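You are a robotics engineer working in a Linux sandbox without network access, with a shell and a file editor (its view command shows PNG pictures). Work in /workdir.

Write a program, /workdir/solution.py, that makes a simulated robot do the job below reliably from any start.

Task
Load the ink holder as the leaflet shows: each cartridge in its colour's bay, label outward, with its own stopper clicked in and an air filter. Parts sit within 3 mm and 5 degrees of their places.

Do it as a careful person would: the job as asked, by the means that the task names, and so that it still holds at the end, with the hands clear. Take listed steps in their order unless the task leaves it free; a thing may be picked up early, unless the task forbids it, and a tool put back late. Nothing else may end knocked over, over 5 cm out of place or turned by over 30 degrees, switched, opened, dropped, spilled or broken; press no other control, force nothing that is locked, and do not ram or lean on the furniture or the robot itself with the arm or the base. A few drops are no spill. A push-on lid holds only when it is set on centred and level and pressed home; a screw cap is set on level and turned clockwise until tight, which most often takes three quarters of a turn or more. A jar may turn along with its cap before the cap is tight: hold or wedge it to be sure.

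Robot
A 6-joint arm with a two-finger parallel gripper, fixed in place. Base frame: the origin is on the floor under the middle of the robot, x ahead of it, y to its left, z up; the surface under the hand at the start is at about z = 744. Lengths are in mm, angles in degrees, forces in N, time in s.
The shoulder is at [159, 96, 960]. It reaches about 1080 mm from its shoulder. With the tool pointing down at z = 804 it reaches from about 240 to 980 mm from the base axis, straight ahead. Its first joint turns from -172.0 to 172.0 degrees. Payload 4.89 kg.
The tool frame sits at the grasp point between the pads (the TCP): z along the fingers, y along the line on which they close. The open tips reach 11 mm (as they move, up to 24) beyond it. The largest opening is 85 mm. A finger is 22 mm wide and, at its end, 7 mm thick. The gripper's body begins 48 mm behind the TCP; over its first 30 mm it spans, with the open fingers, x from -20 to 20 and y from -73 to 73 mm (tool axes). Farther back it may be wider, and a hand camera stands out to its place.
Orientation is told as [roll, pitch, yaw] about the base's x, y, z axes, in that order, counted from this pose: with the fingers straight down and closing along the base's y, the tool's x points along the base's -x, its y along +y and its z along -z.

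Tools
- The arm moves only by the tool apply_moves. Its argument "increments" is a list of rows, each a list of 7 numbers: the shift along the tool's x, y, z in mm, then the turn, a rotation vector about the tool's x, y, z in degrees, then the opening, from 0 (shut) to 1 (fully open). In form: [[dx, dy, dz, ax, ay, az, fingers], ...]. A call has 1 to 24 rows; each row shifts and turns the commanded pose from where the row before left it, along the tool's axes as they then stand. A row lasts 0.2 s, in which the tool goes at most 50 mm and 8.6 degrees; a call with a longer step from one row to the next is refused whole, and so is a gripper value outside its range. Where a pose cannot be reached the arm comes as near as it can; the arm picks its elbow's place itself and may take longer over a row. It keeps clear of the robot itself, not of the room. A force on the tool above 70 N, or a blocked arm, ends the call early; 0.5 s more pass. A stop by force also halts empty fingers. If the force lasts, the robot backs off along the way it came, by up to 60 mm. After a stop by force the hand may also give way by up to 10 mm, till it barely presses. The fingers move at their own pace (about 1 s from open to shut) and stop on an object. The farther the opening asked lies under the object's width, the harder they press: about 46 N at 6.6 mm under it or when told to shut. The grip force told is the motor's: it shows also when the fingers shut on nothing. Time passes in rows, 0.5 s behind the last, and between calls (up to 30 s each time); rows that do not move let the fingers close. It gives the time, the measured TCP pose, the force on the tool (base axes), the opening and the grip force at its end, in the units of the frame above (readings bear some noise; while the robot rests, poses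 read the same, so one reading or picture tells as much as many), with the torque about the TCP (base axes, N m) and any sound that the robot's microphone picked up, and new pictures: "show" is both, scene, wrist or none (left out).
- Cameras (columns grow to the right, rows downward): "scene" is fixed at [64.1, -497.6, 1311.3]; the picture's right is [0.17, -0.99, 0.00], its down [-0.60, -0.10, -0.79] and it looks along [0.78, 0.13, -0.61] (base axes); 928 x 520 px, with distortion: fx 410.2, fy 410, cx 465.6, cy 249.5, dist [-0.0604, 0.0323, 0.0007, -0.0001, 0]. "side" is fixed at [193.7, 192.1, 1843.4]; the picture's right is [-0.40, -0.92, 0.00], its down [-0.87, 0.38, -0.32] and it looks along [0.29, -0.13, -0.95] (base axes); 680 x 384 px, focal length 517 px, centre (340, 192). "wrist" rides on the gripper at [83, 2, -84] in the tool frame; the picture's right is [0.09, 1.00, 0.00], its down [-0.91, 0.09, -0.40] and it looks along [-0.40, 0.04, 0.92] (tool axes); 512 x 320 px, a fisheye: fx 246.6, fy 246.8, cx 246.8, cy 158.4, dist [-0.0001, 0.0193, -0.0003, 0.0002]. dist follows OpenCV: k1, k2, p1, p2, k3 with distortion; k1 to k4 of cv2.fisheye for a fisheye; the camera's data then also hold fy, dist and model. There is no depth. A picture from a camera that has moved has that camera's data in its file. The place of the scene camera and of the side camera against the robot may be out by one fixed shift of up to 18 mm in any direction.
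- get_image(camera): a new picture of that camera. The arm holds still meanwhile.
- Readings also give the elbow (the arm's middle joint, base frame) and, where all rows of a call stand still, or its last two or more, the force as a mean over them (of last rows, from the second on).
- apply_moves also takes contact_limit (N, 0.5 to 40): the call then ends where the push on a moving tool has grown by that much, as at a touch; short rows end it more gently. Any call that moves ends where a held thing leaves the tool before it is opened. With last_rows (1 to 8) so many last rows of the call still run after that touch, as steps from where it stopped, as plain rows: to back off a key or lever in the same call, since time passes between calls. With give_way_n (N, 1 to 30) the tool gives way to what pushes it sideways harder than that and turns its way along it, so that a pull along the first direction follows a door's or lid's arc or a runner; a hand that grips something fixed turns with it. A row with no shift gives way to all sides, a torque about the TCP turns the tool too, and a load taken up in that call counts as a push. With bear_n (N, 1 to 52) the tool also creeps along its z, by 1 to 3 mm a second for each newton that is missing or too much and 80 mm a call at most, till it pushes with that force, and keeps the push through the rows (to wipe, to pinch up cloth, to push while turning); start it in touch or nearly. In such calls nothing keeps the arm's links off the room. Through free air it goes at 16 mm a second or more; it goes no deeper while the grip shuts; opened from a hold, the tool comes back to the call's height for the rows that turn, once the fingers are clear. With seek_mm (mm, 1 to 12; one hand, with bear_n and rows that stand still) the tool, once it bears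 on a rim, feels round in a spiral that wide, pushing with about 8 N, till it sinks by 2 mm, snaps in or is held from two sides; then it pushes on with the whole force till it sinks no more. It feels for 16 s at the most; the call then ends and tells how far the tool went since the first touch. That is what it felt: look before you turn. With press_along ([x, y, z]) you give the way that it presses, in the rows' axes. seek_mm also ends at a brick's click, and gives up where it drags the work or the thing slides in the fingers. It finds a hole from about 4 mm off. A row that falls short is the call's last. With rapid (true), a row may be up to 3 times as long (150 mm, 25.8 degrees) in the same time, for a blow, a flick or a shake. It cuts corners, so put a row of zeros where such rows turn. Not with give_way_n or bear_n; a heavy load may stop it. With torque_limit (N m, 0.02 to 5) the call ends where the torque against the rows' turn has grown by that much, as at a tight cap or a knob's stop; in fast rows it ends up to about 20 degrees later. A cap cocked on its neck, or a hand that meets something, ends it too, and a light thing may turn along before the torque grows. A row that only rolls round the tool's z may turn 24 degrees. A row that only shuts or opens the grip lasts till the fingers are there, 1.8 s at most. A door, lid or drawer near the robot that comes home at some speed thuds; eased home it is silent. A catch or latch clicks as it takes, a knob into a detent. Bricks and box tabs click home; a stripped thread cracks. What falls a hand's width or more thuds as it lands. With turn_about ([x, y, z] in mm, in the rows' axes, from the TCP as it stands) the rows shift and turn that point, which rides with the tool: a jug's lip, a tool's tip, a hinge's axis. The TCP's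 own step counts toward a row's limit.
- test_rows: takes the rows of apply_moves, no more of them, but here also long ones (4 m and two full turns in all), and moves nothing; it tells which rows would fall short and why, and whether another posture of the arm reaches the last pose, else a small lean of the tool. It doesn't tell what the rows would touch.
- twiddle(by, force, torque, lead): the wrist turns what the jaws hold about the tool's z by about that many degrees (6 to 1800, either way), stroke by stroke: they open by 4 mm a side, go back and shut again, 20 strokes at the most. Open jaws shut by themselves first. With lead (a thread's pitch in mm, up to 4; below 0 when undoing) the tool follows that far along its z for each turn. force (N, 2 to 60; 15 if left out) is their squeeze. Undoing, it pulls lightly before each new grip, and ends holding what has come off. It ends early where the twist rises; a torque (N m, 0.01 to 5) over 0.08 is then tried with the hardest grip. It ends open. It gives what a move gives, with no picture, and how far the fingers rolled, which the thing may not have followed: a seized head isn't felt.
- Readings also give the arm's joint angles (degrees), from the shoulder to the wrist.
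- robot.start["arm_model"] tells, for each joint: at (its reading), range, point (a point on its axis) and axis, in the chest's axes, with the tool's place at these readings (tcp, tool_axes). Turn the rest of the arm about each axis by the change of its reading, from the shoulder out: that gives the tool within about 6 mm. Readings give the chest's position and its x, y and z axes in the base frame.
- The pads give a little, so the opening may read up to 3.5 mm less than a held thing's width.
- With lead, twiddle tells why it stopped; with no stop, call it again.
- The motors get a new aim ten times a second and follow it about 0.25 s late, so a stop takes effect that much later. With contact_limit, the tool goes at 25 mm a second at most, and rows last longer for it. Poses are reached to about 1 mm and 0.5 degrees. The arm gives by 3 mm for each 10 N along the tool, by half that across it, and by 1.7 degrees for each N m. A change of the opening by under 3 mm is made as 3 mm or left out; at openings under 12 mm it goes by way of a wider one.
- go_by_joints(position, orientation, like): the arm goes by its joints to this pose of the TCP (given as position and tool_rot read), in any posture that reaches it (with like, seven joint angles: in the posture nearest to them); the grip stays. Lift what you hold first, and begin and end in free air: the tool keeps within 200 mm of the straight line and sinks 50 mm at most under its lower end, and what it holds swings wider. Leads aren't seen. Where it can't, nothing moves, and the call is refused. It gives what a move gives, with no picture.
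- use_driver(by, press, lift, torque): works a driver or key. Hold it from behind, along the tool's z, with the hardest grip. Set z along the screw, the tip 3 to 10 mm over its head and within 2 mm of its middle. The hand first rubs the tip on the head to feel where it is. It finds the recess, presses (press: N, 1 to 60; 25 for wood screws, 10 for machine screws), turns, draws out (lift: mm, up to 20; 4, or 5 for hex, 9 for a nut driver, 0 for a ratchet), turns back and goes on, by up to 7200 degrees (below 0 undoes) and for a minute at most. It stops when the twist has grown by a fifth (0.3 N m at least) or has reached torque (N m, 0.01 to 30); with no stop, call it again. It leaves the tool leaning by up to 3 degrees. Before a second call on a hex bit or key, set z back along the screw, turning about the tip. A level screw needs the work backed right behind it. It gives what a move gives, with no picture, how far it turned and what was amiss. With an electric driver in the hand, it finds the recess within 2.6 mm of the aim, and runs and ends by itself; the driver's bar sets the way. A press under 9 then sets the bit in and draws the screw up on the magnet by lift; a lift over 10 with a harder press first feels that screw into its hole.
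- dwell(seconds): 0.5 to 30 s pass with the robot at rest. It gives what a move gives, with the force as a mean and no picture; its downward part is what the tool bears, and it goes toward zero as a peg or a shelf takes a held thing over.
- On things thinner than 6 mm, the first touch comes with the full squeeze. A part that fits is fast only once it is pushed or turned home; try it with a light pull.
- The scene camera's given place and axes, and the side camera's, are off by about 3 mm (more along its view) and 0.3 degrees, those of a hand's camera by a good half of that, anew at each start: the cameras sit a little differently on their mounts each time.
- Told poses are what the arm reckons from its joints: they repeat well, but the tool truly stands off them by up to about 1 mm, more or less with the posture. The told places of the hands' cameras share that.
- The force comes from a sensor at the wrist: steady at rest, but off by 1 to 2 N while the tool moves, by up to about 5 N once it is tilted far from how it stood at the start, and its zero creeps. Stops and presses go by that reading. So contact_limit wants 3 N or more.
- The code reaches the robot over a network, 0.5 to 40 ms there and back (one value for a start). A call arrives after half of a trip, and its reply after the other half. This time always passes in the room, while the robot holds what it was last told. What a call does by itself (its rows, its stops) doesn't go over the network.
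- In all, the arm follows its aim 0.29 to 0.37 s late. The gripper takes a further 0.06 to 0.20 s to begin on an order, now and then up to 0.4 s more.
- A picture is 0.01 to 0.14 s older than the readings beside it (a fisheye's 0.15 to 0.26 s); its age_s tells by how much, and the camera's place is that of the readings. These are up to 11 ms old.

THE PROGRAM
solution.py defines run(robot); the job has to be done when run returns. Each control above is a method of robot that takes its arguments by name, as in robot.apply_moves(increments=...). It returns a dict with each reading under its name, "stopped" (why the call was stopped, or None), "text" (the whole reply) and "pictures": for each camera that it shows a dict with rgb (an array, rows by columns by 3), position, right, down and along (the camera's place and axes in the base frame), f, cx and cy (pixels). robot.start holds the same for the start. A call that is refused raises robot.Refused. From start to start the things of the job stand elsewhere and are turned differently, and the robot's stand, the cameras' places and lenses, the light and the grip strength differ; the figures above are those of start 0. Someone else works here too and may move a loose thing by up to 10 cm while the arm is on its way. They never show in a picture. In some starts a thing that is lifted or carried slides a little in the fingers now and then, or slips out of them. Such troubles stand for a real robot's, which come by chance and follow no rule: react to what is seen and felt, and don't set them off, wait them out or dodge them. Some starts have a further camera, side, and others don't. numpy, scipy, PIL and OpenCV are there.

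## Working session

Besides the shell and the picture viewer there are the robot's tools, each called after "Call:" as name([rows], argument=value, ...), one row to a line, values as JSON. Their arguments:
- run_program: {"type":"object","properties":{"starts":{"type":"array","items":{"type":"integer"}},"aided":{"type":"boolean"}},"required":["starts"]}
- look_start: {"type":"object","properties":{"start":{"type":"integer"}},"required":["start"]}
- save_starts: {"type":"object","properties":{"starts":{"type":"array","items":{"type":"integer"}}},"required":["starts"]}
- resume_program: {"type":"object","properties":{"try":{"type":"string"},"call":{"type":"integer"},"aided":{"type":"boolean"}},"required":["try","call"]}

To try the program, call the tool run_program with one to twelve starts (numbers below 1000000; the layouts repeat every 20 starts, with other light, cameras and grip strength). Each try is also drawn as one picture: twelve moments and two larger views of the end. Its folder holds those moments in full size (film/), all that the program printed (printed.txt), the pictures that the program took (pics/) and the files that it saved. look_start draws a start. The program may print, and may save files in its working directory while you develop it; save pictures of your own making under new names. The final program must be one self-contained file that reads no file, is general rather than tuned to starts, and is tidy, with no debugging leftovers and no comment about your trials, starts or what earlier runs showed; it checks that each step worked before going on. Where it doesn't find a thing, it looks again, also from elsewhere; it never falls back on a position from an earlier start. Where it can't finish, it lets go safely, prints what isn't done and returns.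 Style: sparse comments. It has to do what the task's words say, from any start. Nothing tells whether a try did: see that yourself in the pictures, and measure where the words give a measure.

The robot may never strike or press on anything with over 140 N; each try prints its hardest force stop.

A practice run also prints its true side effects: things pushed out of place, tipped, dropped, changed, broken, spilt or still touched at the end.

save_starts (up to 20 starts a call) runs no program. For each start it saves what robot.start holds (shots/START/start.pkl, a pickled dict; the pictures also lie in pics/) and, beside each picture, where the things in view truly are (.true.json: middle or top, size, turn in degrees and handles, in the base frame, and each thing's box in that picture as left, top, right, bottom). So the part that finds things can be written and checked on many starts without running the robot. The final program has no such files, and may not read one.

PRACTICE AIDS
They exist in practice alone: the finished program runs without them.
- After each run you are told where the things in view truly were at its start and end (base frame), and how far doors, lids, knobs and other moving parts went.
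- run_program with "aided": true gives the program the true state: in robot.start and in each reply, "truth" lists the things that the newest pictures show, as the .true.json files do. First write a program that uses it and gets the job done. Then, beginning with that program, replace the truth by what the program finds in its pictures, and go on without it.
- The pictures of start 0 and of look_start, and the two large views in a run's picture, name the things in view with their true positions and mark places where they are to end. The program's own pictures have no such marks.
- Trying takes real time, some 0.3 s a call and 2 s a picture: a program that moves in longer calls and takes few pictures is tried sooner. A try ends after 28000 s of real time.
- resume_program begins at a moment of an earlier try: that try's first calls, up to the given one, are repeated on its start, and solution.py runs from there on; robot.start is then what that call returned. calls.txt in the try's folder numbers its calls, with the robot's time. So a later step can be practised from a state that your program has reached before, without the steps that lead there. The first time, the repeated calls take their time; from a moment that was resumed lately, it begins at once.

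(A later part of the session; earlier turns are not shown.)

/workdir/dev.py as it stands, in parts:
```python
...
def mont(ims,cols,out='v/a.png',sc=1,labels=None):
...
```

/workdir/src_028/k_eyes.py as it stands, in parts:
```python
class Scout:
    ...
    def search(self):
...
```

```bash
cd /workdir && cat src/b_arm.py src/g_room.py
```

```text
FULL_OPENING = 85.0


def tip_reach(opening):
    """How far the fingertips stand beyond the TCP at this opening."""
    return float(np.sqrt(57.5 ** 2 - (opening / 2 - 5.5) ** 2) - 33.0)


def tool_axes(yaw, lean=0.0):
    """Fingers down and the camera behind them, as seen along yaw; lean swings the tips ahead."""
    return turn("z", yaw) @ turn("y", -lean) @ DOWNWARD


def swing_and_yaw(R):
    across = np.cross(-UP, R[:, 2])
    swing = unit(across) * angle_between(-UP, R[:, 2])
    return swing, heading(-from_rotvec(-swing) @ R[:, 0])


def finger_boxes(opening):
    """Corners (low, high) of boxes round the fingers' parts, in the tool frame."""
    tip, half = tip_reach(opening), opening / 2
    one = np.array([
        [[-11, half, tip - 37.5], [11, half + 7, tip]],
        [[-8, half + 7, tip - 38], [8, half + 14.2, tip - 5.6]],
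        [[-15, half, tip - 60], [15, half + 14, tip - 35]],
        [[-14, half + 14, tip - 60], [14, min(half + 42, 74), tip - 40]],
        [[-20, min(half, 8), -92], [20, min(half + 20, 50), tip - 54]],
        [[-14, 30, -92], [14, 74, -45]],
    ])
    return np.concatenate([one, np.sort(one * [1, -1, 1], axis=1)])


class Kinematics:
    def __init__(self, start, base):
        model = start["arm_model"]
        self.chest = chest = base @ Pose(start["chest position"], np.array(start["chest axes"]).T)
        self.used = [i for i, axis in enumerate(model["axis"]) if length(axis) > 0.5]
        self.at = np.array(model["at"])[self.used]
        self.limits = np.array(model["range"])[self.used]
        self.points = chest(np.array(model["point"])[self.used])
        self.axes = unit(np.array(model["axis"])[self.used]) @ chest.R.T
        self.tool = chest @ Pose(model["tcp"], np.array(model["tool_axes"]).T)

    def forward(self, joints):
        frame, points, axes = Pose(), [], []
        for point, axis, change in zip(self.points, self.axes, joints - self.at):
            points.append(frame(point))
            axes.append(frame.R @ axis)
            R = from_rotvec(axis * change)
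            frame = frame @ Pose(point - R @ point, R)
        return frame @ self.tool, np.array(points), np.array(axes)

    def bearing(self, point):
        """The first joint's angle with the tool pointing down at this point."""
        def aim(p):
            offset = (p - self.points[0])[:2]
            return heading(offset) - np.degrees(np.arcsin(min(1.0, 127.0 / length(offset))))
        return self.at[0] + aim(point) - aim(self.tool.p)

    def within_limits(self, joints, margin):
        low, high = self.limits.T
        return np.all((joints > low + margin) & (joints < high - margin)) and joints[2] > 14

    def meets_body(self, joints, forearm):
        """Whether the forearm's end comes too near the robot's base or its stand, or the hand too near the forearm."""
        x, y, z = self.chest.local(forearm)
        at_base = length((forearm - self.points[0])[:2]) < 160 and z < 90
        return at_base or (x < 250 and abs(y) < 275 and z < -75) or abs(joints[4]) > 142

    def solve(self, pose, strict=True):
        """Joint angles for a pose in the starting posture, or None if it is out of reach."""
        bearing = self.bearing(pose([0, 0, -240]))
        joints = np.array([bearing, 20, 100, 120, 90, wrap(bearing - swing_and_yaw(pose.R)[1])])
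        for _ in range(25):
            tool, points, axes = self.forward(joints)
            error = np.r_[(pose.p - tool.p) / 300, np.radians(to_rotvec(pose.R @ tool.R.T))]
            if length(error) < 1e-3:
                joints[-1] = wrap(joints[-1])
                if strict and self.meets_body(joints, points[3]):
                    return None
                return joints if self.within_limits(joints, 3 if strict else -5) else None
            J = np.vstack([np.cross(axes, tool.p - points).T / 300, axes.T])
            step = np.degrees(np.linalg.solve(J.T @ J + 1e-4 * np.eye(6), J.T @ error))
            joints = joints + step * min(1.0, 25 / np.abs(step).max())
        return None


class Arm:
    """Moves in absolute poses and keeps track of the pose that the robot was last told."""

    def __init__(self, robot):
        self.robot = robot
        self.base, self.heard, self.unreached = Pose(), [], []
        self.kinematics = Kinematics(robot.start, self.base)
        self.note(robot.start)
        self.aim, self.trust = self.tool, 1
        self.asked = FULL_OPENING
        picture = robot.start["pictures"]["wrist"]
        axes = np.array([picture["right"], picture["down"], picture["along"]]).T
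        self.mount = self.tool.inverse() @ Pose(picture["position"], Rotation.from_matrix(axes).as_matrix())

    def work_in(self, frame):
        """From now on poses are given in this frame."""
        self.base, self.aim = frame.inverse() @ self.base, frame.inverse() @ self.aim
        self.kinematics = Kinematics(self.robot.start, self.base)
        self.note(self.reply)

    def note(self, reply):
        self.reply = reply
        self.heard += [line for line in reply["text"].splitlines() if line.startswith("heard")]
        dbg_note(self, reply) #DBG
        self.tool = self.base @ Pose(reply["position"], turn("xyz", reply["tool_rot"]) @ DOWNWARD)
        self.width = reply["gripper_width"]
        self.force = self.base.R @ reply.get("mean force", reply["contact_force"])
        self.moment = self.base.R @ reply["moment"]

    def send(self, poses, **options):
        """Runs through the poses, one a row where a row can go that far. False if it was stopped on the way."""
        poses, goal = list(poses), poses[-1]
        while poses:
            rows, aims = [], [self.aim]
            while poses and len(rows) < 24:
                step = aims[-1].inverse() @ poses[0]
                parts = int(max(length(step.p) / 49.5, length(to_rotvec(step.R)) / 8.5)) + 1
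                shift, spin = step.p / parts, to_rotvec(step.R) / parts
                rows.append([float(v) for v in (*shift, *spin, self.asked / FULL_OPENING)])
                aims.append(poses.pop(0) if parts == 1 else aims[-1] @ Pose(shift, from_rotvec(spin)))
            self.note(self.robot.apply_moves(increments=rows, **options))
            short = re.search(r"out of reach.*?row (\d+)", self.reply["text"])
            last = min(int(short.group(1)), len(rows)) if short else len(rows)
            poses = aims[last + 1:] + poses
            self.reckon(aims[last], anew=self.reply["stopped"] or short or "bear_n" in options)
            if self.reply["stopped"]:
                return False
            if short and not self.aim.is_near(aims[last], 8 if poses else 3, 3):
                self.unreached.append(goal)
                raise Setback("the arm cannot get there")
        return True

    def reckon(self, told, anew):
        """Blends the pose that was told with the one that is read, allowing for how the arm gives under a force."""
        self.trust = min(self.trust + 1, 6) if self.tool.is_near(told, 3, 1.5) and not anew else 1
        give = self.tool.R @ (self.force @ self.tool.R * [0.15, 0.15, 0.3])
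        measured = self.tool.p - (give if length(self.force) > 6 else 0)
        self.aim = Pose(told.p + (measured - told.p) / self.trust,
                        from_rotvec(to_rotvec(self.tool.R @ told.R.T) / self.trust) @ told.R)

    def between(self, a, b, step, by_joints=False):
        """Poses along a straight line; by_joints makes a wide turn go the way round that the joints allow."""
        spin = to_rotvec(b.R @ a.R.T)
        u, v = (self.kinematics.solve(pose, strict=False) if by_joints else None for pose in (a, b))
        direct = u is None or v is None or (length(spin) < 15 and abs(v[-1] - u[-1]) < 180)
        count = int(max(length(b.p - a.p) / step, length(spin) / 8)) + 1
        while True:
            poses = [Pose(a.p + t * (b.p - a.p),
                          from_rotvec(t * spin) @ a.R if direct else self.kinematics.forward(u + t * (v - u))[0].R)
                     for t in np.linspace(0, 1, count + 1)]
            if all(length(to_rotvec(p.R.T @ q.R)) < 8.2 for p, q in zip(poses, poses[1:])):
                return poses[1:]
            count += 1

    def move(self, *targets, step=40.0, **options):
        poses = [pose for a, b in zip((self.aim, *targets), targets) for pose in self.between(a, b, step)]
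        return self.send(poses + poses[-1:], **options)

    def downward(self):
        return [float(v) for v in -self.aim.R[2]]

    def rest(self):
        """Holds still for a moment and gives the force."""
        self.send([self.aim] * 2)
        return self.force

    def jaws(self, opening):
        self.asked = float(np.clip(opening, 0, FULL_OPENING))
        self.send([self.aim] * 3)
        return self.width

    def look(self):
        self.send([self.aim] * 2, show="wrist")
        dbg_view(self) #DBG
        return View(self.reply["pictures"]["wrist"], self.tool, self.mount, self.width)


def spot_outline(views, edges, z, low, high, yaws, boxes=()):
    """The place, with its middle between two corners, where a level outline best meets the pictures' edges."""
    size = int(length(edges[:, 0]).max() / 2) + 2
    xs, ys = (np.arange(low[k] - 2 * size, high[k] + 2 * size, 2.0) for k in (0, 1))
    layers, known = [], []
    for view in views:
        image, shown = plan_view(view, tones(view.rgb), Pose(z * UP), xs, ys)
        layers.append(np.minimum(length(np.concatenate(np.gradient(image, axis=(0, 1)), -1)), 0.06))
        known.append(shown & overlooked(view, xs, ys, z, boxes))
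    strength = np.float32(consensus(layers, known, 0.4))
    matches = []
    for yaw in yaws:
        pattern = np.zeros((2 * size + 1,) * 2, np.float32)
        i, j = (np.round(edges[:, 0] @ turn("z", yaw).T / 2).astype(int) + size).T[:2]
        pattern[i, j] = 1
        pattern = cv2.GaussianBlur(pattern, (0, 0), 1) - cv2.GaussianBlur(pattern, (0, 0), 4) / 2
        score = cv2.matchTemplate(strength, pattern, cv2.TM_CCORR)
        i, j = np.unravel_index(score.argmax(), score.shape)
        matches.append((score[i, j], Pose([xs[i + size], ys[j + size], z], turn("z", yaw))))
    return max(matches, key=first)[1]


BOARD = np.array([194.0, 144.0, 21.5])
WALL_Y = 590.0


class Box:
    def __init__(self, low, high, frame=Pose()):
        self.frame = frame @ Pose(np.add(low, high) / 2)
        self.half = np.abs(np.subtract(high, low)) / 2
        self.top = self.frame.p[2] + np.abs(self.frame.R[2]) @ self.half

    def distance(self, points):
        beyond = np.abs(self.frame.local(points)) - self.half
        return length(np.maximum(beyond, 0)) + np.minimum(beyond.max(-1), 0)

    def entry(self, starts, ends):
        """The share of each line that lies before the box; 1 where it misses."""
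        start = self.frame.local(starts)
        way = self.frame.local(ends) - start + 1e-9
        middle, half = -start / way, self.half / np.abs(way)
        enters, leaves = np.maximum((middle - half).max(-1), 0), np.minimum((middle + half).min(-1), 1)
        return np.where(enters < leaves, enters, 1.0)

    def surface(self, spacing):
        points = lattice(*(np.linspace(-h, h, int(2 * h / spacing) + 2) for h in self.half))
        return self.frame(points[np.any(np.abs(points) > self.half - 1e-6, 1)])


def fixtures():
    """The holder, the printer that it is piped to and the wall at the bench's end."""
    x, y, z = HOLDER / [2, 2, 1]
    sides = np.r_[y, (BAY_Y[:, None] + [BAY[1] / 2, -BAY[1] / 2]).ravel(), -y].reshape(-1, 2)
    return [Box([-x, a, 0], [x, b, z]) for a, b in sides] + [
        Box([-x, -y, 0], [BAY_X - BAY[0] / 2, y, z]), Box([BAY_X + BAY[0] / 2, -y, 0], [x, y, z]),
        Box([-x, -y, 0], [x, y, BAY_FLOOR]), Box([-7, -y - 24, 0], [19, y + 24, 5]),
        Box([194, -425, 0], [450, -45, 147]), Box([180, -352, 0], [194, -119, 30]),
        Box([-900, WALL_Y - 10, 0], [900, 900, 900])]


def find_furnishings(views):
    """Boxes round the wooden board and the leaning leaflet."""
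    edges = outline(rectangle([0, 0, 0], BOARD), 4)
    board = spot_outline(views, edges, BOARD[2], (-150, -450), (120, -180), np.arange(-90, 90, 2))
    near = sorted(views, key=lambda view: length(view.pose.p - board.p))[:5]
    board, share = fit_edges(near, board, edges, 0, (4, 2, 2), LEVEL)
    foot = outline([[0, -200, 0], [0, 200, 0]], 4, closed=False)
    leaflet = spot_outline(views, foot, 4, (100, 120), (300, 350), np.arange(-25, 25))
    log('board', board.p, heading(board.R[:, 0]), share, 'leaflet', leaflet.p) #DBG
    found = [Box([0, -220, 0], [20, 220, 310], leaflet @ Pose(R=turn("y", 22)))]
    if share > 0.4:
        found.append(Box(-BOARD / [2, 2, 1], BOARD * [0.5, 0.5, 0], board))
    return found


def hand_points(opening, camera):
    parts = [Box(low, high).surface(4 if k % 6 < 2 else 10) for k, (low, high) in enumerate(finger_boxes(opening))]
    parts += [Box(low, high).surface(14) for low, high in (
        ([-20, -45, -100], [20, 45, -48]), ([-36, -36, -290], [36, 36, -90]),
        ([-55, -20, -118], [-32, 20, -78]), (camera + [-22, -20, -35], camera + [28, 20, 8]))]
    return np.concatenate(parts)


def clearance(points, boxes, enough=15.0):
    middle = points.mean(0)
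    radius = length(points - middle).max()
    return min([box.distance(points).min() for box in boxes if box.distance(middle) < radius + enough] + [enough])


def floor_under(points, boxes):
    return points[..., 2] * (1 - np.min([box.entry(points, points * [1, 1, 0]) for box in boxes], 0))


class Room:
    """Knows what stands where, and finds poses and ways for the arm that keep clear of it."""
    XS, YS = np.arange(-600, 500, 5.0), np.arange(-900, 900, 5.0)
    BALL = unit([v for v in lattice(*[[-1, 0, 1]] * 3) if v.any()])

    def __init__(self, arm):
        self.arm, self.fixed, self.things = arm, fixtures(), []

    def boxes(self, without=None):
        return self.fixed + [box for thing in self.things if thing is not without for box in thing.boxes()]

    @functools.lru_cache(maxsize=None)
    def hand(self, opening):
        return hand_points(opening, self.arm.mount.p)

    def links(self, tool):
        """Points round the wrist and the forearm's end, or None where the arm cannot take the pose."""
        joints = self.arm.kinematics.solve(tool)
        if joints is None:
            return None
        _, _, elbow, forearm, wrist, _ = self.arm.kinematics.forward(joints)[1]
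        middles = np.array([0.3 * elbow + 0.7 * forearm, forearm, wrist, tool([0, 0, -242])])
        return (middles[:, None] + 60 * self.BALL).reshape(-1, 3)

    def reaches(self, tool, boxes):
        """Whether the arm can take this pose and rise from it."""
        if any(tool.is_near(pose.at_height(tool.p[2]), 12, 8) for pose in self.arm.unreached):
            return False
        links = self.links(tool)
        return (links is not None and links[:, 2].min() > 30 and clearance(links, boxes) > 5
                and self.arm.kinematics.solve(tool.at_height(max(tool.p[2] + 30, 130))) is not None)

    def within_reach(self, tool):
        inward = unit((self.arm.kinematics.points[0] - tool.p) * [1, 1, 0])
        nearer = (tool.shifted(by * inward) for by in range(0, 400, 10))
        return next((pose for pose in nearer if self.arm.kinematics.solve(pose) is not None), None)

    def ceiling(self, boxes):
        """For each place, the height from which on it is safe to pass."""
        heights = np.full((len(self.XS), len(self.YS)), 32.0)
        for box in (box for box in boxes if box.top < 500):
            reach = np.abs(box.frame.R) @ box.half
            i, j = (np.flatnonzero(abs(axis - box.frame.p[k]) <= reach[k]) for k, axis in enumerate((self.XS, self.YS)))
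            tops = floor_under(lattice(self.XS[i], self.YS[j], [500]), [box]).reshape(len(i), len(j))
            heights[np.ix_(i, j)] = np.maximum(heights[np.ix_(i, j)], tops)
        return np.where(self.YS < WALL_Y - 5, ndimage.maximum_filter(heights, 7) + 12, 500)

    def shortfall(self, points, ceiling):
        i, j = (np.clip((points[..., k] - axis[0]) / 5 + 0.5, 0, len(axis) - 1).astype(int)
                for k, axis in enumerate((self.XS, self.YS)))
        return (ceiling[i, j] - points[..., 2]).max(-1)

    def ways(self, start, end, body, ceiling, low):
        """Lists of poses that keep a body of tool points over the ceiling, each with a cost; the straight one first."""
        turns = np.array([pose.R for pose in [start, *self.arm.between(start, end, 15, by_joints=True)]])
        bodies = body[np.unique(np.round(body / [8, 8, 2]), axis=0, return_index=True)[1]] @ turns.swapaxes(1, 2)
        detours = np.r_[np.zeros((1, 2)), circle(0, 90, 8)[:, 0, :2]]
        for out, back in itertools.product(detours, detours):
            corners = np.array([start.p[:2], start.p[:2] + out, end.p[:2] + back, end.p[:2]])
            run = np.r_[0, np.cumsum(length(np.diff(corners, axis=0)) + 1e-6)]
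            shares = np.linspace(0, 1, max(len(turns), int(run[-1] / 15) + 2))
            places = np.stack([*(np.interp(shares * run[-1], run, column) for column in corners.T), 0 * shares], 1)
            stage = np.round(shares * (len(turns) - 1)).astype(int)
            lowest = 0 if low else np.interp(shares, [0, 1], [start.p[2], end.p[2]])
            places[:, 2] = heights = np.maximum(self.shortfall(bodies[stage] + places[:, None], ceiling), lowest)
            cost = heights.max() + run[-1] * (0.15 + 0.01 * low * (heights.mean() - heights.min()))
            yield cost, [Pose(*pose) for pose in zip(places, turns[stage])]

    def hoisted(self, poses):
        """The poses, each raised till the arm can take it, or None where that does not help."""
        raised = []
        for pose in poses:
            higher = (pose.at_height(z) for z in np.arange(pose.p[2], min(pose.p[2] + 200, 450), 12))
            raised.append(next((one for one in higher if self.arm.kinematics.solve(one) is not None), None))
            if raised[-1] is None:
                return None
        return raised

    def route(self, start, end, body, boxes, low):
        """Poses that take a body of tool points from over the start to over the end, if need be round tall things."""
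        ceiling = self.ceiling(boxes)
        poses = None if low else self.hoisted(next(self.ways(start, end, body, ceiling, low))[1])
        if poses is None:
            ways = [way for _, way in sorted(self.ways(start, end, body, ceiling, low), key=first)]
            poses = next(filter(None, map(self.hoisted, ways)), ways[0])
            if poses is ways[0]: log('NO WAY', start.p, end.p) #DBG
        heights = np.array([pose.p[2] for pose in poses])
        for k, pose in enumerate(poses):
            links = self.links(pose) if pose.R[2, 2] > -0.9 else None
            heights[k] += 0 if links is None else np.clip(self.shortfall(links, ceiling), 0, 150)
        heights[0], heights[-1] = max(heights[0], start.p[2]), max(heights[-1], end.p[2])
        apart = np.abs(np.arange(len(poses))[:, None] - np.arange(len(poses)))
        heights = (heights - 18 * np.maximum(apart - 1, 0)).max(1)
        return [pose.at_height(z) for pose, z in zip(poses, heights)]

    def vantage(self, place, without, earlier):
        """A pose from which the camera sees a place from near by, and otherwise than in the earlier views."""
        boxes = self.boxes()
        near = [box for box in self.boxes(without) if box.distance(place) < 150]
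        ring = np.array([point for point in circle(place, 8, 8)[:, 0] if clearance(point[None], near) > 0] + [place])
        options = []
        for side, slant, farther in lattice(np.arange(-150, 181, 30), [30, 18, 6], [0, 40, 90, 150]):
            way = turn("yz", [-slant, side]) @ UP
            eye = place + way * (165 + farther)
            alike = sum(max(0, 42 - angle_between(way, view.pose.p - place)) ** 2 / 8 for view in earlier)
            options.append((farther - slant + 0.1 * abs(side) + alike + 300 * hidden(eye, ring, near).mean(), eye))
        for _, eye in sorted(options, key=first):
            for yaw, lean in lattice([0, 45, -45, 90, -90, 135, -135], [0, -20, 20]):
                R = tool_axes(yaw, lean)
                tool = Pose(eye - R @ self.arm.mount.p, R)
                x, y, _ = unit((tool @ self.arm.mount).local(place))
                if abs(x) < 0.52 and -0.33 < y < 0.08:
                    hand = tool(self.hand(FULL_OPENING))
                    if hand[:, 2].min() > 44 and clearance(hand, boxes) > 12 and self.reaches(tool, boxes):
                        return tool
        return None
```

```bash
cd /workdir && for d in runs/028_start*; do echo -n "$(basename $d): "; grep -B1 -E "DONE stopper (orange|grey)" $d/log.txt | grep press | sed -E 's/\[[^]]*\] //' | cut -c1-80 | tr '\n' ' '; echo; done; cat > /tmp/e.py <<'EOF'
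exec(open('/workdir/dev.py').read())
import sys,re
ims=[];L=[]
for d in sorted(glob.glob(f'runs/{sys.argv[1]}_start*')):
    f=sorted(glob.glob(d+'/pics/*wrist.png'),key=lambda s:int(re.search(r'(\d+)_wrist',s).group(1)))[-1]
    im=cv2.imread(f)[:,:,::-1]
    ims.append(im[150:290,200:420]);L.append(d[-3:])
mont(ims,3,sc=2,labels=L)
EOF
python /tmp/e.py 028
```

```text
028_start320: 1837   press touch 0.9 end -0.6 ['heard: snap'] 1901   press touch 0.8 end -0.6 ['heard: snap'] 
028_start321: 1604   press touch 0.6 end -1.4 ['heard: snap'] 1680   press touch 0.5 end -1.1 ['heard: snap'] 
028_start322: 1292   press touch 0.9 end -1.0 ['heard: snap'] 1360   press touch 0.8 end -0.9 ['heard: snap'] 
028_start323: 1596   press touch 0.9 end -0.9 ['heard: snap'] 1662   press touch 0.6 end -0.8 ['heard: snap'] 
028_start326: 1595   press touch 1.3 end -0.7 ['heard: snap'] 1669   press touch 1.0 end -0.7 ['heard: snap'] 
028_start331: 2179   press touch 0.8 end -1.1 ['heard: snap'] 2248   press touch 0.6 end -0.9 ['heard: snap'] 
028_start332: 1558   press touch 0.7 end -1.1 ['heard: snap'] 1634   press touch 0.7 end -1.1 ['heard: snap'] 
028_start333: 1844   press touch 0.7 end -0.7 ['heard: snap'] 1912   press touch 0.6 end -0.7 ['heard: snap'] 
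028_start336: 1808   press touch 0.3 end -1.0 ['heard: snap'] 1870   press touch 0.3 end -1.3 ['heard: snap'] 
028_start337: 1534   press touch 0.8 end -0.8 ['heard: snap'] 1598   press touch 0.7 end -0.6 ['heard: snap'] 
028_start340: 2349   press touch 0.8 end -0.9 ['heard: snap'] 2524   press touch 0.8 end -0.8 ['heard: snap'] 
028_start360: 1890   press touch 0.3 end -0.6 ['heard: snap'] 1953   press touch 0.6 end -0.6 ['heard: snap'] 
```

View /workdir/v/a.png

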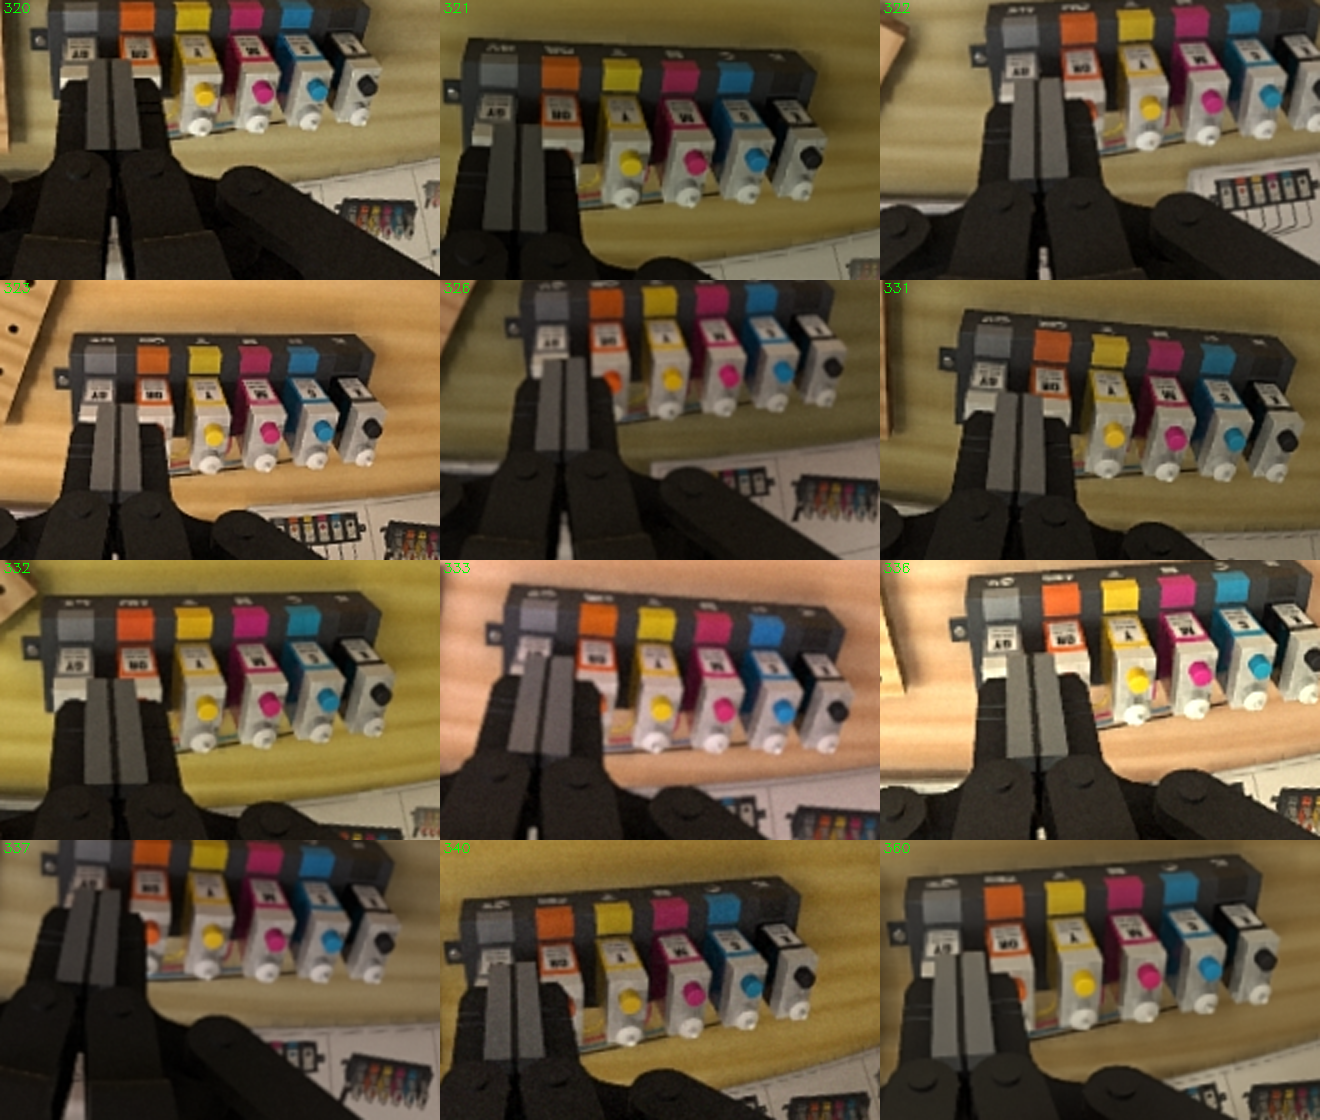

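```bash
cd /workdir; for d in runs/028_start*; do echo -n "$(basename $d): "; grep -E "DONE" $d/log.txt | awk '{printf "%s%s ", toupper(substr($3,1,1)), substr($4,1,2)}'; echo; done
```

```text
028_start320: Cbl Ccy Cma Cye Cor Cgr Fbl Fcy Fma Fye For Fgr Scy Sma Sye Sor Sgr Sbl 
028_start321: Cbl Ccy Cma Cye Cor Cgr Fbl Fcy Fma Fye For Fgr Sbl Scy Sma Sye Sor Sgr 
028_start322: Cbl Ccy Cma Cye Cor Cgr Fbl Fcy Fma Fye For Fgr Sbl Scy Sye Sor Sgr Sma 
028_start323: Cbl Ccy Cma Cye Cor Cgr Fbl Fcy Fma Fye For Fgr Scy Sma Sye Sor Sgr Sbl 
028_start326: Cbl Ccy Cma Cye Cor Cgr Fbl Fcy Fma Fye For Fgr Sbl Scy Sma Sye Sor Sgr 
028_start331: Cbl Ccy Cma Cye Cor Cgr Fbl Fcy Fma Fye For Fgr Sbl Scy Sma Sye Sor Sgr 
028_start332: Cbl Ccy Cma Cye Cor Cgr Fbl Fcy Fma Fye For Fgr Sbl Scy Sma Sye Sor Sgr 
028_start333: Cbl Ccy Cma Cye Cor Cgr Fbl Fcy Fma Fye For Fgr Sbl Scy Sye Sor Sgr Sma 
028_start336: Cbl Ccy Cma Cye Cor Cgr Fbl Fcy Fma Fye For Fgr Sbl Scy Sma Sye Sor Sgr 
028_start337: Cbl Ccy Cma Cye Cor Cgr Fbl Fcy Fma Fye For Fgr Sbl Scy Sma Sye Sor Sgr 
028_start340: Cbl Ccy Cma Cye Cor Cgr Fbl Fcy Fma Fye For Fgr Sbl Scy Sma Sye Sgr Sor 
028_start360: Cbl Ccy Cma Cye Cor Cgr Fbl Fcy Fma Fye For Fgr Sbl Scy Sma Sye Sor Sgr 
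```

```bash
cd /workdir && cat src/k_eyes.py src/j_hand.py
```

```text
class Scout:
    """Finds the holder and the loose things with the hand's camera, and keeps the room's list of them."""

    def __init__(self, hand):
        self.hand, self.arm, self.room = hand, hand.arm, hand.room
        self.surveys, self.white, self.empty_places = 0, None, []

    def find_holder(self):
        arm = self.arm
        for x, y in ((560, 0), (500, -120), (620, 120), (460, 60), (660, -80)):
            arm.move(Pose([x, y, 1120], tool_axes(0)))
            score, holder = spot_holder(arm.look(), 744 + HOLDER[2])
            if score < 0.62:
                continue
            views = []
            for ahead, yaw, lean in ((-10, 0, 0), (-60, 0, 25), (20, 0, -20), (0, 90, 0), (0, -90, 0), (0, -150, 0)):
                tool = holder @ Pose([ahead, 0, 172], tool_axes(yaw, lean))
                arm.move(*arm.between(arm.aim, tool, 39, by_joints=True))
                views.append(arm.look())
            holder, mount, share = fit_holder(views, holder, arm.mount)
            log('holder', score, share, holder.p) #DBG
            if share > 0.4:
                arm.mount = mount
                arm.work_in(holder)
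                return
        raise Setback("the holder was not found")

    def survey(self):
        """Pictures of the whole bench, each time from other places."""
        ahead, aside = ((0, 0), (-25, 70), (15, -40), (-50, 35))[self.surveys % 4]
        self.surveys += 1
        views = []
        out, back = range(-440, 441, 146), range(400, -501, -150)
        for x, lean, ys in ((-170, -10, out), (-15, -10, back), (135, 0, out)):
            for y in ys:
                tool = self.room.within_reach(Pose([x + ahead, min(y + aside, 470), 230], tool_axes(0, lean)))
                views += [self.hand.look_from(tool)] if tool else []
        return views

    def search(self):
        views, room = self.survey(), self.room
        room.things = [thing for thing in room.things if thing.done]
        if self.white is None:
            room.fixed = fixtures() + find_furnishings(views)
        self.note_cartridges(views)
        self.note_fallen(views)
        self.note_parts(views)
        log('search', [(t.kind[0], t.colour, *np.round(t.pose.p).astype(int).tolist(), round(t.tilt)) for t in room.things if not t.done]) #DBG

    def count(self, kind):
        return sum(thing.kind == kind for thing in self.room.things)

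    def note_cartridges(self, views):
        room, found = self.room, []
        for floor in (0, BAY_FLOOR, BOARD[2], HOLDER[2]):
            for pose in find_tops(views, *BENCH, floor + CARTRIDGE[2]) if self.count("cartridge") < 6 else []:
                middle = pose([[0, 0, -CARTRIDGE[2] / 2]])
                feet = pose(lattice([-22, 0, 22], [-9, 9], [-CARTRIDGE[2] / 2]))
                if clearance(middle, room.boxes()) > 10 and abs(floor_under(feet, room.fixed).max() - floor) < 6:
                    found.append(Thing("cartridge", pose))
                    room.things.append(found[-1])
        if self.white is None and found:
            tops = [(view, thing.pose(lattice([-4, 0, 4], [-8, 0, 8], [0]))) for thing in found for view in views]
            self.white = np.median([tone_at(view, top) for view, top in tops if view.shows(view.project(top)).all()], 0)
        for thing in found:
            thing.tone = body_tone(views, thing.pose, room.boxes(thing))
            if thing.tone is None:
                thing.tone = body_tone(self.views_of(thing, thing.pose.p, 3), thing.pose, room.boxes(thing))
        self.name_colours("cartridge")

    def note_fallen(self, views):
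        room = self.room
        known = [thing.colour for thing in room.things if thing.kind == "cartridge"]
        missing = [k for k, colour in enumerate(COLOURS) if colour not in known]
        if len(known) >= 6 or self.white is None:
            return
        boxes, fits = room.boxes(), []
        where_lost = [tool.at_height(50) for tool in self.hand.losses[-1:]]
        for near in (*where_lost, *spot_fallen(views, missing, self.white, boxes)):
            nearest = nearest_views(views, near.p + 20 * UP, 20, 5, boxes)
            if len(nearest) > 1:
                score, pose, tone = fit_fallen(nearest, near, boxes)
                log('fallen?', near.p, '%.2f' % score, pose.p, pose.R[:, 2], tone) #DBG
                if tone is None:
                    tone = self.part_tone(nearest, pose(-75 * UP))
                fits.append((score - 0.2 * colour_gaps(tone)[missing].min(), Thing("cartridge", pose, tone)))
        for score, thing in best_first(fits):
            if score > 0.25 and self.count("cartridge") < 6 and clearance(thing.middle[None], room.boxes()) > 8:
                room.things.append(thing)
        self.name_colours("cartridge")

    def note_parts(self, views):
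        room, boxes, fits = self.room, self.room.boxes(), []
        for place in spot_parts(views, boxes)[:20 + 15 * min(self.surveys, 4)]:
            nearest = nearest_views(views, place, 14, 5, boxes)
            if nearest:
                score, *fit = fit_resting(nearest, place, floor_under(place, boxes), boxes)
                fits.append((score - 0.12 / len(nearest) ** 2, *fit, nearest))
        log('fits', ' '.join('%s%.0f' % (f[1][0], 100 * f[0]) for f in sorted(fits, key=lambda fit: -fit[0])[:20])) #DBG
        for score, kind, middle, axis, nearest in best_first(fits):
            apart = all(length(middle - thing.pose.p) > 13 for thing in room.things)
            doubtful = self.count(kind) >= 6 or any(length(middle - place) < 10 for place in self.empty_places)
            if apart and score > (0.53 if doubtful else max(0.34, 0.48 - 0.04 * self.surveys)):
                room.things.append(Thing(kind, along_axis(middle, axis), self.part_tone(nearest, middle)))
        self.name_colours("stopper")

    def part_tone(self, views, middle):
        tone = np.median([tone_at(view, middle + lattice(*[[-3, 0, 3]] * 3)) for view in views], 0)
        return None if self.white is None else tone - self.white

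    def name_colours(self, kind):
        """Shares out the colours that are still wanted among the loose things of a kind."""
        things = [thing for thing in self.room.things if thing.kind == kind]
        placed = [thing.colour for thing in things if thing.done]
        wanted = [k for k, colour in enumerate(COLOURS) if colour not in placed]
        loose = [thing for thing in things if not thing.done and thing.tone is not None]
        for thing in loose:
            thing.colour = None
        gaps = colour_gaps(np.reshape([thing.tone for thing in loose], (-1, 3)))[:, wanted]
        for row, column in zip(*linear_sum_assignment(np.minimum(gaps, 1.2))):
            doubt = 0.6 if kind == "cartridge" and len(things) == 6 else 0.35
            if gaps[row, column] < min(1.2, gaps[row].min() + doubt):
                loose[row].colour = COLOURS[wanted[column]]

    def views_of(self, thing, place, count, earlier=()):
        views = list(earlier)
        for _ in range(count):
            tool = self.room.vantage(place, thing, views)
            if tool is None:
                raise Setback("there is no room to look at it")
            views.append(self.hand.look_from(tool))
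        return views

    def inspect(self, thing, count=2):
        """Measures a thing from near by. It is struck off the list if it is not there."""
        there = self.inspect_cartridge(thing, count) if thing.kind == "cartridge" else self.inspect_part(thing)
        if not there:
            self.room.things.remove(thing)
            self.empty_places.append(thing.pose.p)
        self.name_colours("stopper")
        dbg_error(self.arm, thing, there) #DBG
        return there

    def inspect_cartridge(self, thing, count):
        place, boxes, views = thing.pose.p, self.room.boxes(thing), []
        for more in (count, 1) if thing.tilt < 3 else ():
            views = self.views_of(thing, place, more, views)
            for top in find_tops(views, place - 50, place + 50, place[2]):
                if length(top.p - place) < 12:
                    thing.pose = top
                    return True
        views = views or self.views_of(thing, thing.middle + 15 * UP, 3)
        score, pose, tone = fit_fallen(views, Pose(thing.middle, thing.pose.R), boxes)
        log('  fallen %.2f' % score, pose.p - place, tone) #DBG
        if score < 0.38 or (tone is not None and colour_gaps(tone)[COLOURS.index(thing.colour)] > 0.9):
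            return False
        thing.pose = pose
        return True

    def inspect_part(self, thing):
        place, boxes, views = thing.pose.p, self.room.boxes(thing), []
        for count, enough in ((2, 0.62), (1, 0.52), (1, 0.44)):
            views = self.views_of(thing, place, count, views)
            score, kind, middle, axis = fit_resting(views, place, floor_under(place, boxes), boxes)
            log('  fit', kind, '%.2f' % score, middle - place, level=2) #DBG
            apart = all(length(middle - other.pose.p) > 11 for other in self.room.things if other is not thing)
            if score > enough and apart:
                thing.kind, thing.pose, thing.tone = kind, along_axis(middle, axis), self.part_tone(views, middle)
                return True
        return False

    def odd_bays(self):
        """The bays that do not look empty."""
        views, R = [], tool_axes(0, -10)
        for y in BAY_Y:
            tools = (Pose([BAY_X, y, z] - R @ self.arm.mount.p, R) for z in range(170, 400, 10))
            views.append(self.hand.look_from(next(
                tool for tool in tools if clearance(tool(self.room.hand(FULL_OPENING)), self.room.boxes()) > 12)))
        log('bays', bay_oddness(views)) #DBG
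        return BAY_Y[bay_oddness(views) > 0.16]

    def check_grip(self):
        """Measures the held thing anew in the fingers; it may have slid."""
        thing, grasp, view = self.hand.held, self.hand.grasp, self.arm.look()
        self.hand.check(True)
        expected = view.tool @ grasp.in_hand
        if thing.kind == "cartridge":
            closing, edges = np.abs(grasp.in_hand.R[1]), cartridge_edges(expected.local(view.pose.p))
            play = np.r_[9 - 8.7 * closing, 0.1 + 9 * closing]
            pose, share = max((fit_edges([view], expected.shifted(-slid * UP), *edges, (8, 4, 2, 2), play)
                               for slid in (0, 6, 12, 18)), key=lambda fit: fit[1])
        else:
            along = unit(np.cross(view.tool.R[:, 1], expected.p - view.pose.p))
            shifts = np.arange(-8, 8, 0.2)
            met, _ = Patch(view, expected.p).match(SHAPES[thing.kind], expected.p + np.outer(shifts, along),
                                                   np.tile(expected.R[:, 2], (len(shifts), 1)), False)
            share, shift = met.max(), shifts[(met - 0.01 * abs(shifts)).argmax()]
            pose = expected.shifted(view.tool.R[:, 2] * shift / (along @ view.tool.R[:, 2]) * (abs(shift) > 1))
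        seen = view.tool.inverse() @ pose
        log('  grip %.2f' % share, seen.p - grasp.in_hand.p, to_rotvec(seen.R @ grasp.in_hand.R.T), self.arm.width, 'true', dbg_inhand(self.arm, thing, expected)) #DBG
        unrecognised = thing.kind == "cartridge" and share < 0.45
        if unrecognised or (abs(grasp.lean_for()) > 30 and length(seen.p - grasp.in_hand.p) > 3.5):
            raise Setback("it has slid in the fingers")
        grasp.in_hand = seen


class Hand:
    """Travels, grips, feels and presses."""

    def __init__(self, arm, room):
        self.arm, self.room = arm, room
        self.held = self.grasp = None
        self.losses = []

    def check(self, moved):
        if self.held and self.arm.width < 2.5:
            self.held = None
            self.losses.append(self.arm.tool)
            raise Setback("it slipped out of the fingers")
        if not moved:
            raise Setback(f"the arm stopped: {self.arm.reply['stopped']}")

    def go_over(self, target):
        arm = self.arm
        body = self.room.hand(round(arm.width))
        if self.held:
            body = np.r_[body, self.grasp.in_hand(self.held.points)]
        route = self.room.route(arm.aim, target, body, self.room.boxes(), low=bool(self.held))
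        way, step = (route, 22 if self.held.kind == "cartridge" else 12) if self.held else (route[::2], 48)
        self.check(arm.move(route[0], *way, route[-1], step=step))

    def look_from(self, tool):
        self.set_jaws(FULL_OPENING)
        self.go_over(tool)
        if length(self.arm.aim.p - tool.p) > 3:
            self.check(self.arm.move(tool, step=25))
        return self.arm.look()

    def set_jaws(self, opening):
        """Rises till the empty fingers can move freely, and sets them."""
        arm = self.arm
        if opening != arm.asked:
            swept = np.concatenate([self.room.hand(round(width)) for width in np.linspace(arm.width, opening, 3)])
            clear = self.room.route(arm.aim, arm.aim, swept, self.room.boxes(), low=False)[0]
            if clear.p[2] > arm.aim.p[2] + 3:
                arm.move(clear)
            arm.jaws(opening)

    def lower(self, target, gently=8.0, limit=4.0):
        """Goes down to the target or to the first touch, the last stretch slowly. Gives the height left."""
        arm, near = self.arm, target.shifted(gently * UP)
        if arm.aim.p[2] < near.p[2] + 2 or arm.move(near, step=4.5, contact_limit=limit + 1):
            arm.move(target, step=1.5, contact_limit=limit)
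        self.check(True)
        return arm.tool.p[2] - target.p[2]

    def close(self):
        """Shuts the fingers in steps, so that they cannot wedge a thing hard against another. Gives their width."""
        arm, opening = self.arm, self.arm.asked
        while arm.asked > 0:
            arm.jaws(0 if arm.width > arm.asked + 3 or arm.asked < 14 else arm.asked - 10)
            if length(arm.force) > 30:
                arm.jaws(opening)
                raise Setback("the fingers jammed")
        return arm.width

    def drag(self, tool, way):
        arm = self.arm
        self.set_jaws(0)
        self.go_over(tool)
        left = self.lower(tool.shifted(-5 * UP), 12)
        if 1 < left < 12:
            arm.move(arm.aim.shifted(way), step=4, bear_n=5, press_along=arm.downward())
        log('drag', way, 'left %.1f' % left, arm.tool.p - tool.p, arm.force) #DBG
        arm.move(arm.aim.shifted(30 * UP), step=10)

    def take(self, thing, grasp):
        arm, closing = self.arm, grasp.tool.R[:, 1]
        before = grasp.tool.shifted(25 * unit(UP - closing * closing[2]))
        self.set_jaws(grasp.opening)
        self.go_over(before)
        if abs(closing[2]) > 0.05:
            self.lower(before, 0)
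        beyond = 2.5 * (grasp.overhang(thing, grasp.tool.R) < 0.5)
        left = self.lower(grasp.tool.shifted(-beyond * UP), 0 if thing.kind == "cartridge" else 10) - beyond
        if left > 3.5:
            log('met', left, arm.tool.p, swing_and_yaw(arm.tool.R), arm.force, arm.reply['stopped']) #DBG
            raise Setback("the fingers met something")
        in_hand = arm.tool.shifted(-UP * (left if beyond and left < 1.2 else 0)).inverse() @ thing.pose
        width = self.close()
        log('take', thing.kind, thing.colour, 'sq', grasp.square, 'lean', round(grasp.lean_for()), 'hold %.1f' % grasp.hold, grasp.in_hand.p, '->', in_hand.p, 'left %.1f' % left, 'open', grasp.opening, 'w', width, arm.reply['grip_force']) #DBG
        if width < 2.5 or (grasp.square and not -2.0 < width - grasp.width < 1.5):
            arm.jaws(grasp.opening)
            raise Setback("the fingers did not close on it as planned")
        grasp.in_hand = Pose(in_hand.p * [1, 0, 1] + grasp.in_hand.p * [0, 1, 0], grasp.in_hand.R)
        self.held, self.grasp = thing, grasp
        self.room.things.remove(thing)

    def let_go(self, gap):
        thing, self.held = self.held, None
        thing.pose = self.arm.tool @ self.grasp.in_hand
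        self.room.things.append(thing)
        self.arm.jaws(self.arm.width + gap)
        self.arm.move(self.arm.aim.shifted(30 * UP), step=10)

    def put_down(self, tool):
        self.go_over(tool)
        self.lower(tool.shifted(-0.5 * UP))
        log('put down', tool.p, 'left %.1f' % (self.arm.tool.p[2] - tool.p[2]), self.arm.width) #DBG
        thing = self.held
        self.let_go(12)
        thing.pose = thing.pose.shifted(-UP * thing.pose(thing.points)[:, 2].min())

    def put_down_here(self):
        try:
            self.arm.move(self.arm.aim.at_height(tip_reach(self.arm.width)), step=3, contact_limit=4)
        finally:
            self.let_go(8)

    def feel_in(self, bottom, depth):
        """Lowers the held thing into an opening of this depth, feeling round for it if it lands on the rim."""
        arm = self.arm
        for reach in (3, 6, None):
            left = self.lower(Pose([*arm.aim.p[:2], bottom.p[2] + max(0, depth - 6)], bottom.R), 10) + max(0, depth - 6)
            log('  feel', reach, 'left %.1f of %.1f' % (left, depth), arm.tool.p - bottom.p, arm.force, arm.width) #DBG
            if left < depth - 2.5:
                return
            if reach:
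                arm.send([arm.aim] * 2, bear_n=8, seek_mm=reach, press_along=arm.downward())
                log('  seek', arm.tool.p - bottom.p, arm.force) #DBG
        raise Setback("it did not find the opening")

    def push(self, force, farthest, until=lambda: False):
        """Presses down step by step. False if nothing resists with that force within so many millimetres."""
        arm, start, felt = self.arm, self.arm.tool.p[2], 0.0
        for _ in range(25):
            if until() or felt > force - 2:
                return True
            if start - arm.tool.p[2] > farthest:
                break
            arm.move(arm.aim.shifted(-np.clip(0.3 * (force - felt), 1, 6) * UP), step=2)
            felt = arm.rest()[2]
            log('   push %.1f' % (start - arm.tool.p[2]), arm.force, arm.heard, level=2) #DBG
        return until()

    def roomiest(self, tools, opening):
        boxes = [box for box in self.room.boxes() if box.top > 60]
        return max(tools, key=lambda tool: clearance(tool(self.room.hand(opening)), boxes, 60))

    def fish(self, y):
        """Grips a stray part in a bay by feel. False if the bay is empty."""
        arm = self.arm
        middle = [BAY_X, y, BAY_FLOOR + tip_reach(20) + 1.5]
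        floor = self.roomiest([Pose(middle, tool_axes(yaw)) for yaw in (90, -90)], 27)
        for stroke in range(10):
            self.set_jaws(20)
            self.go_over(floor)
            left = self.lower(floor.shifted(24 * UP), 10) + 24
            if not arm.reply["stopped"]:
                arm.jaws(27)
                floor = floor.shifted([np.sign(arm.force[0]) * 0.6 * (abs(arm.force[0]) > 2.5), 0, 0])
                left = self.lower(floor, 30)
            if left > 3:
                arm.move(arm.aim.shifted(-2 * UP))
                arm.rest()
                pressed = arm.moment[1]
                arm.move(arm.aim.shifted(3.5 * UP))
                arm.rest()
                end = 1 if pressed < arm.moment[1] else -1
                log('  fish moments', pressed * 1000, arm.moment[1] * 1000) #DBG
            self.close()
            log('fish left %.1f' % left, arm.force, arm.width) #DBG
            arm.move(floor.shifted(38 * UP), step=8)
            if arm.width > 2.5 or (left <= 3 and not arm.reply["stopped"]):
                return arm.width > 2.5
            if left > 3:
                self.rake(y, end, (0, 18)[stroke % 2])
        raise Setback("a stray part does not come out of its bay")

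    def rake(self, y, end, slant):
        """Straddles the wall at one end of a bay and draws the inner finger towards the bay's middle."""
        arm, opening = self.arm, 50 - 8 * end
        corner = np.array([BAY_X + end * (BAY[0] / 2 - 0.7), y, BAY_FLOOR + 2 + 7 * np.sin(np.radians(slant))])
        turns = [turn("y", -end * slant) @ tool_axes(yaw) for yaw in (90, -90)]
        tools = [Pose(corner - R @ [0, -end * np.sign(R[0, 1]) * opening / 2, tip_reach(opening)], R) for R in turns]
        floor = self.roomiest(tools, opening)
        self.set_jaws(opening)
        self.go_over(floor.shifted([-3 * end, 0, 0]))
        if self.lower(floor.shifted([-3 * end, 0, 26]), 0) < 2:
            arm.move(floor.shifted(26 * UP))
            left = self.lower(floor, 30)
            arm.move(arm.aim.shifted(-1.5 * (left > 2) * UP))
            arm.move(arm.aim.shifted([-9 * end, 0, 0]), step=1.5, contact_limit=15)
            log('  rake', end, slant, 'left %.1f' % left, arm.tool.p - floor.p, arm.force) #DBG
        arm.move(arm.aim.at_height(floor.p[2] + 45), step=8)
```

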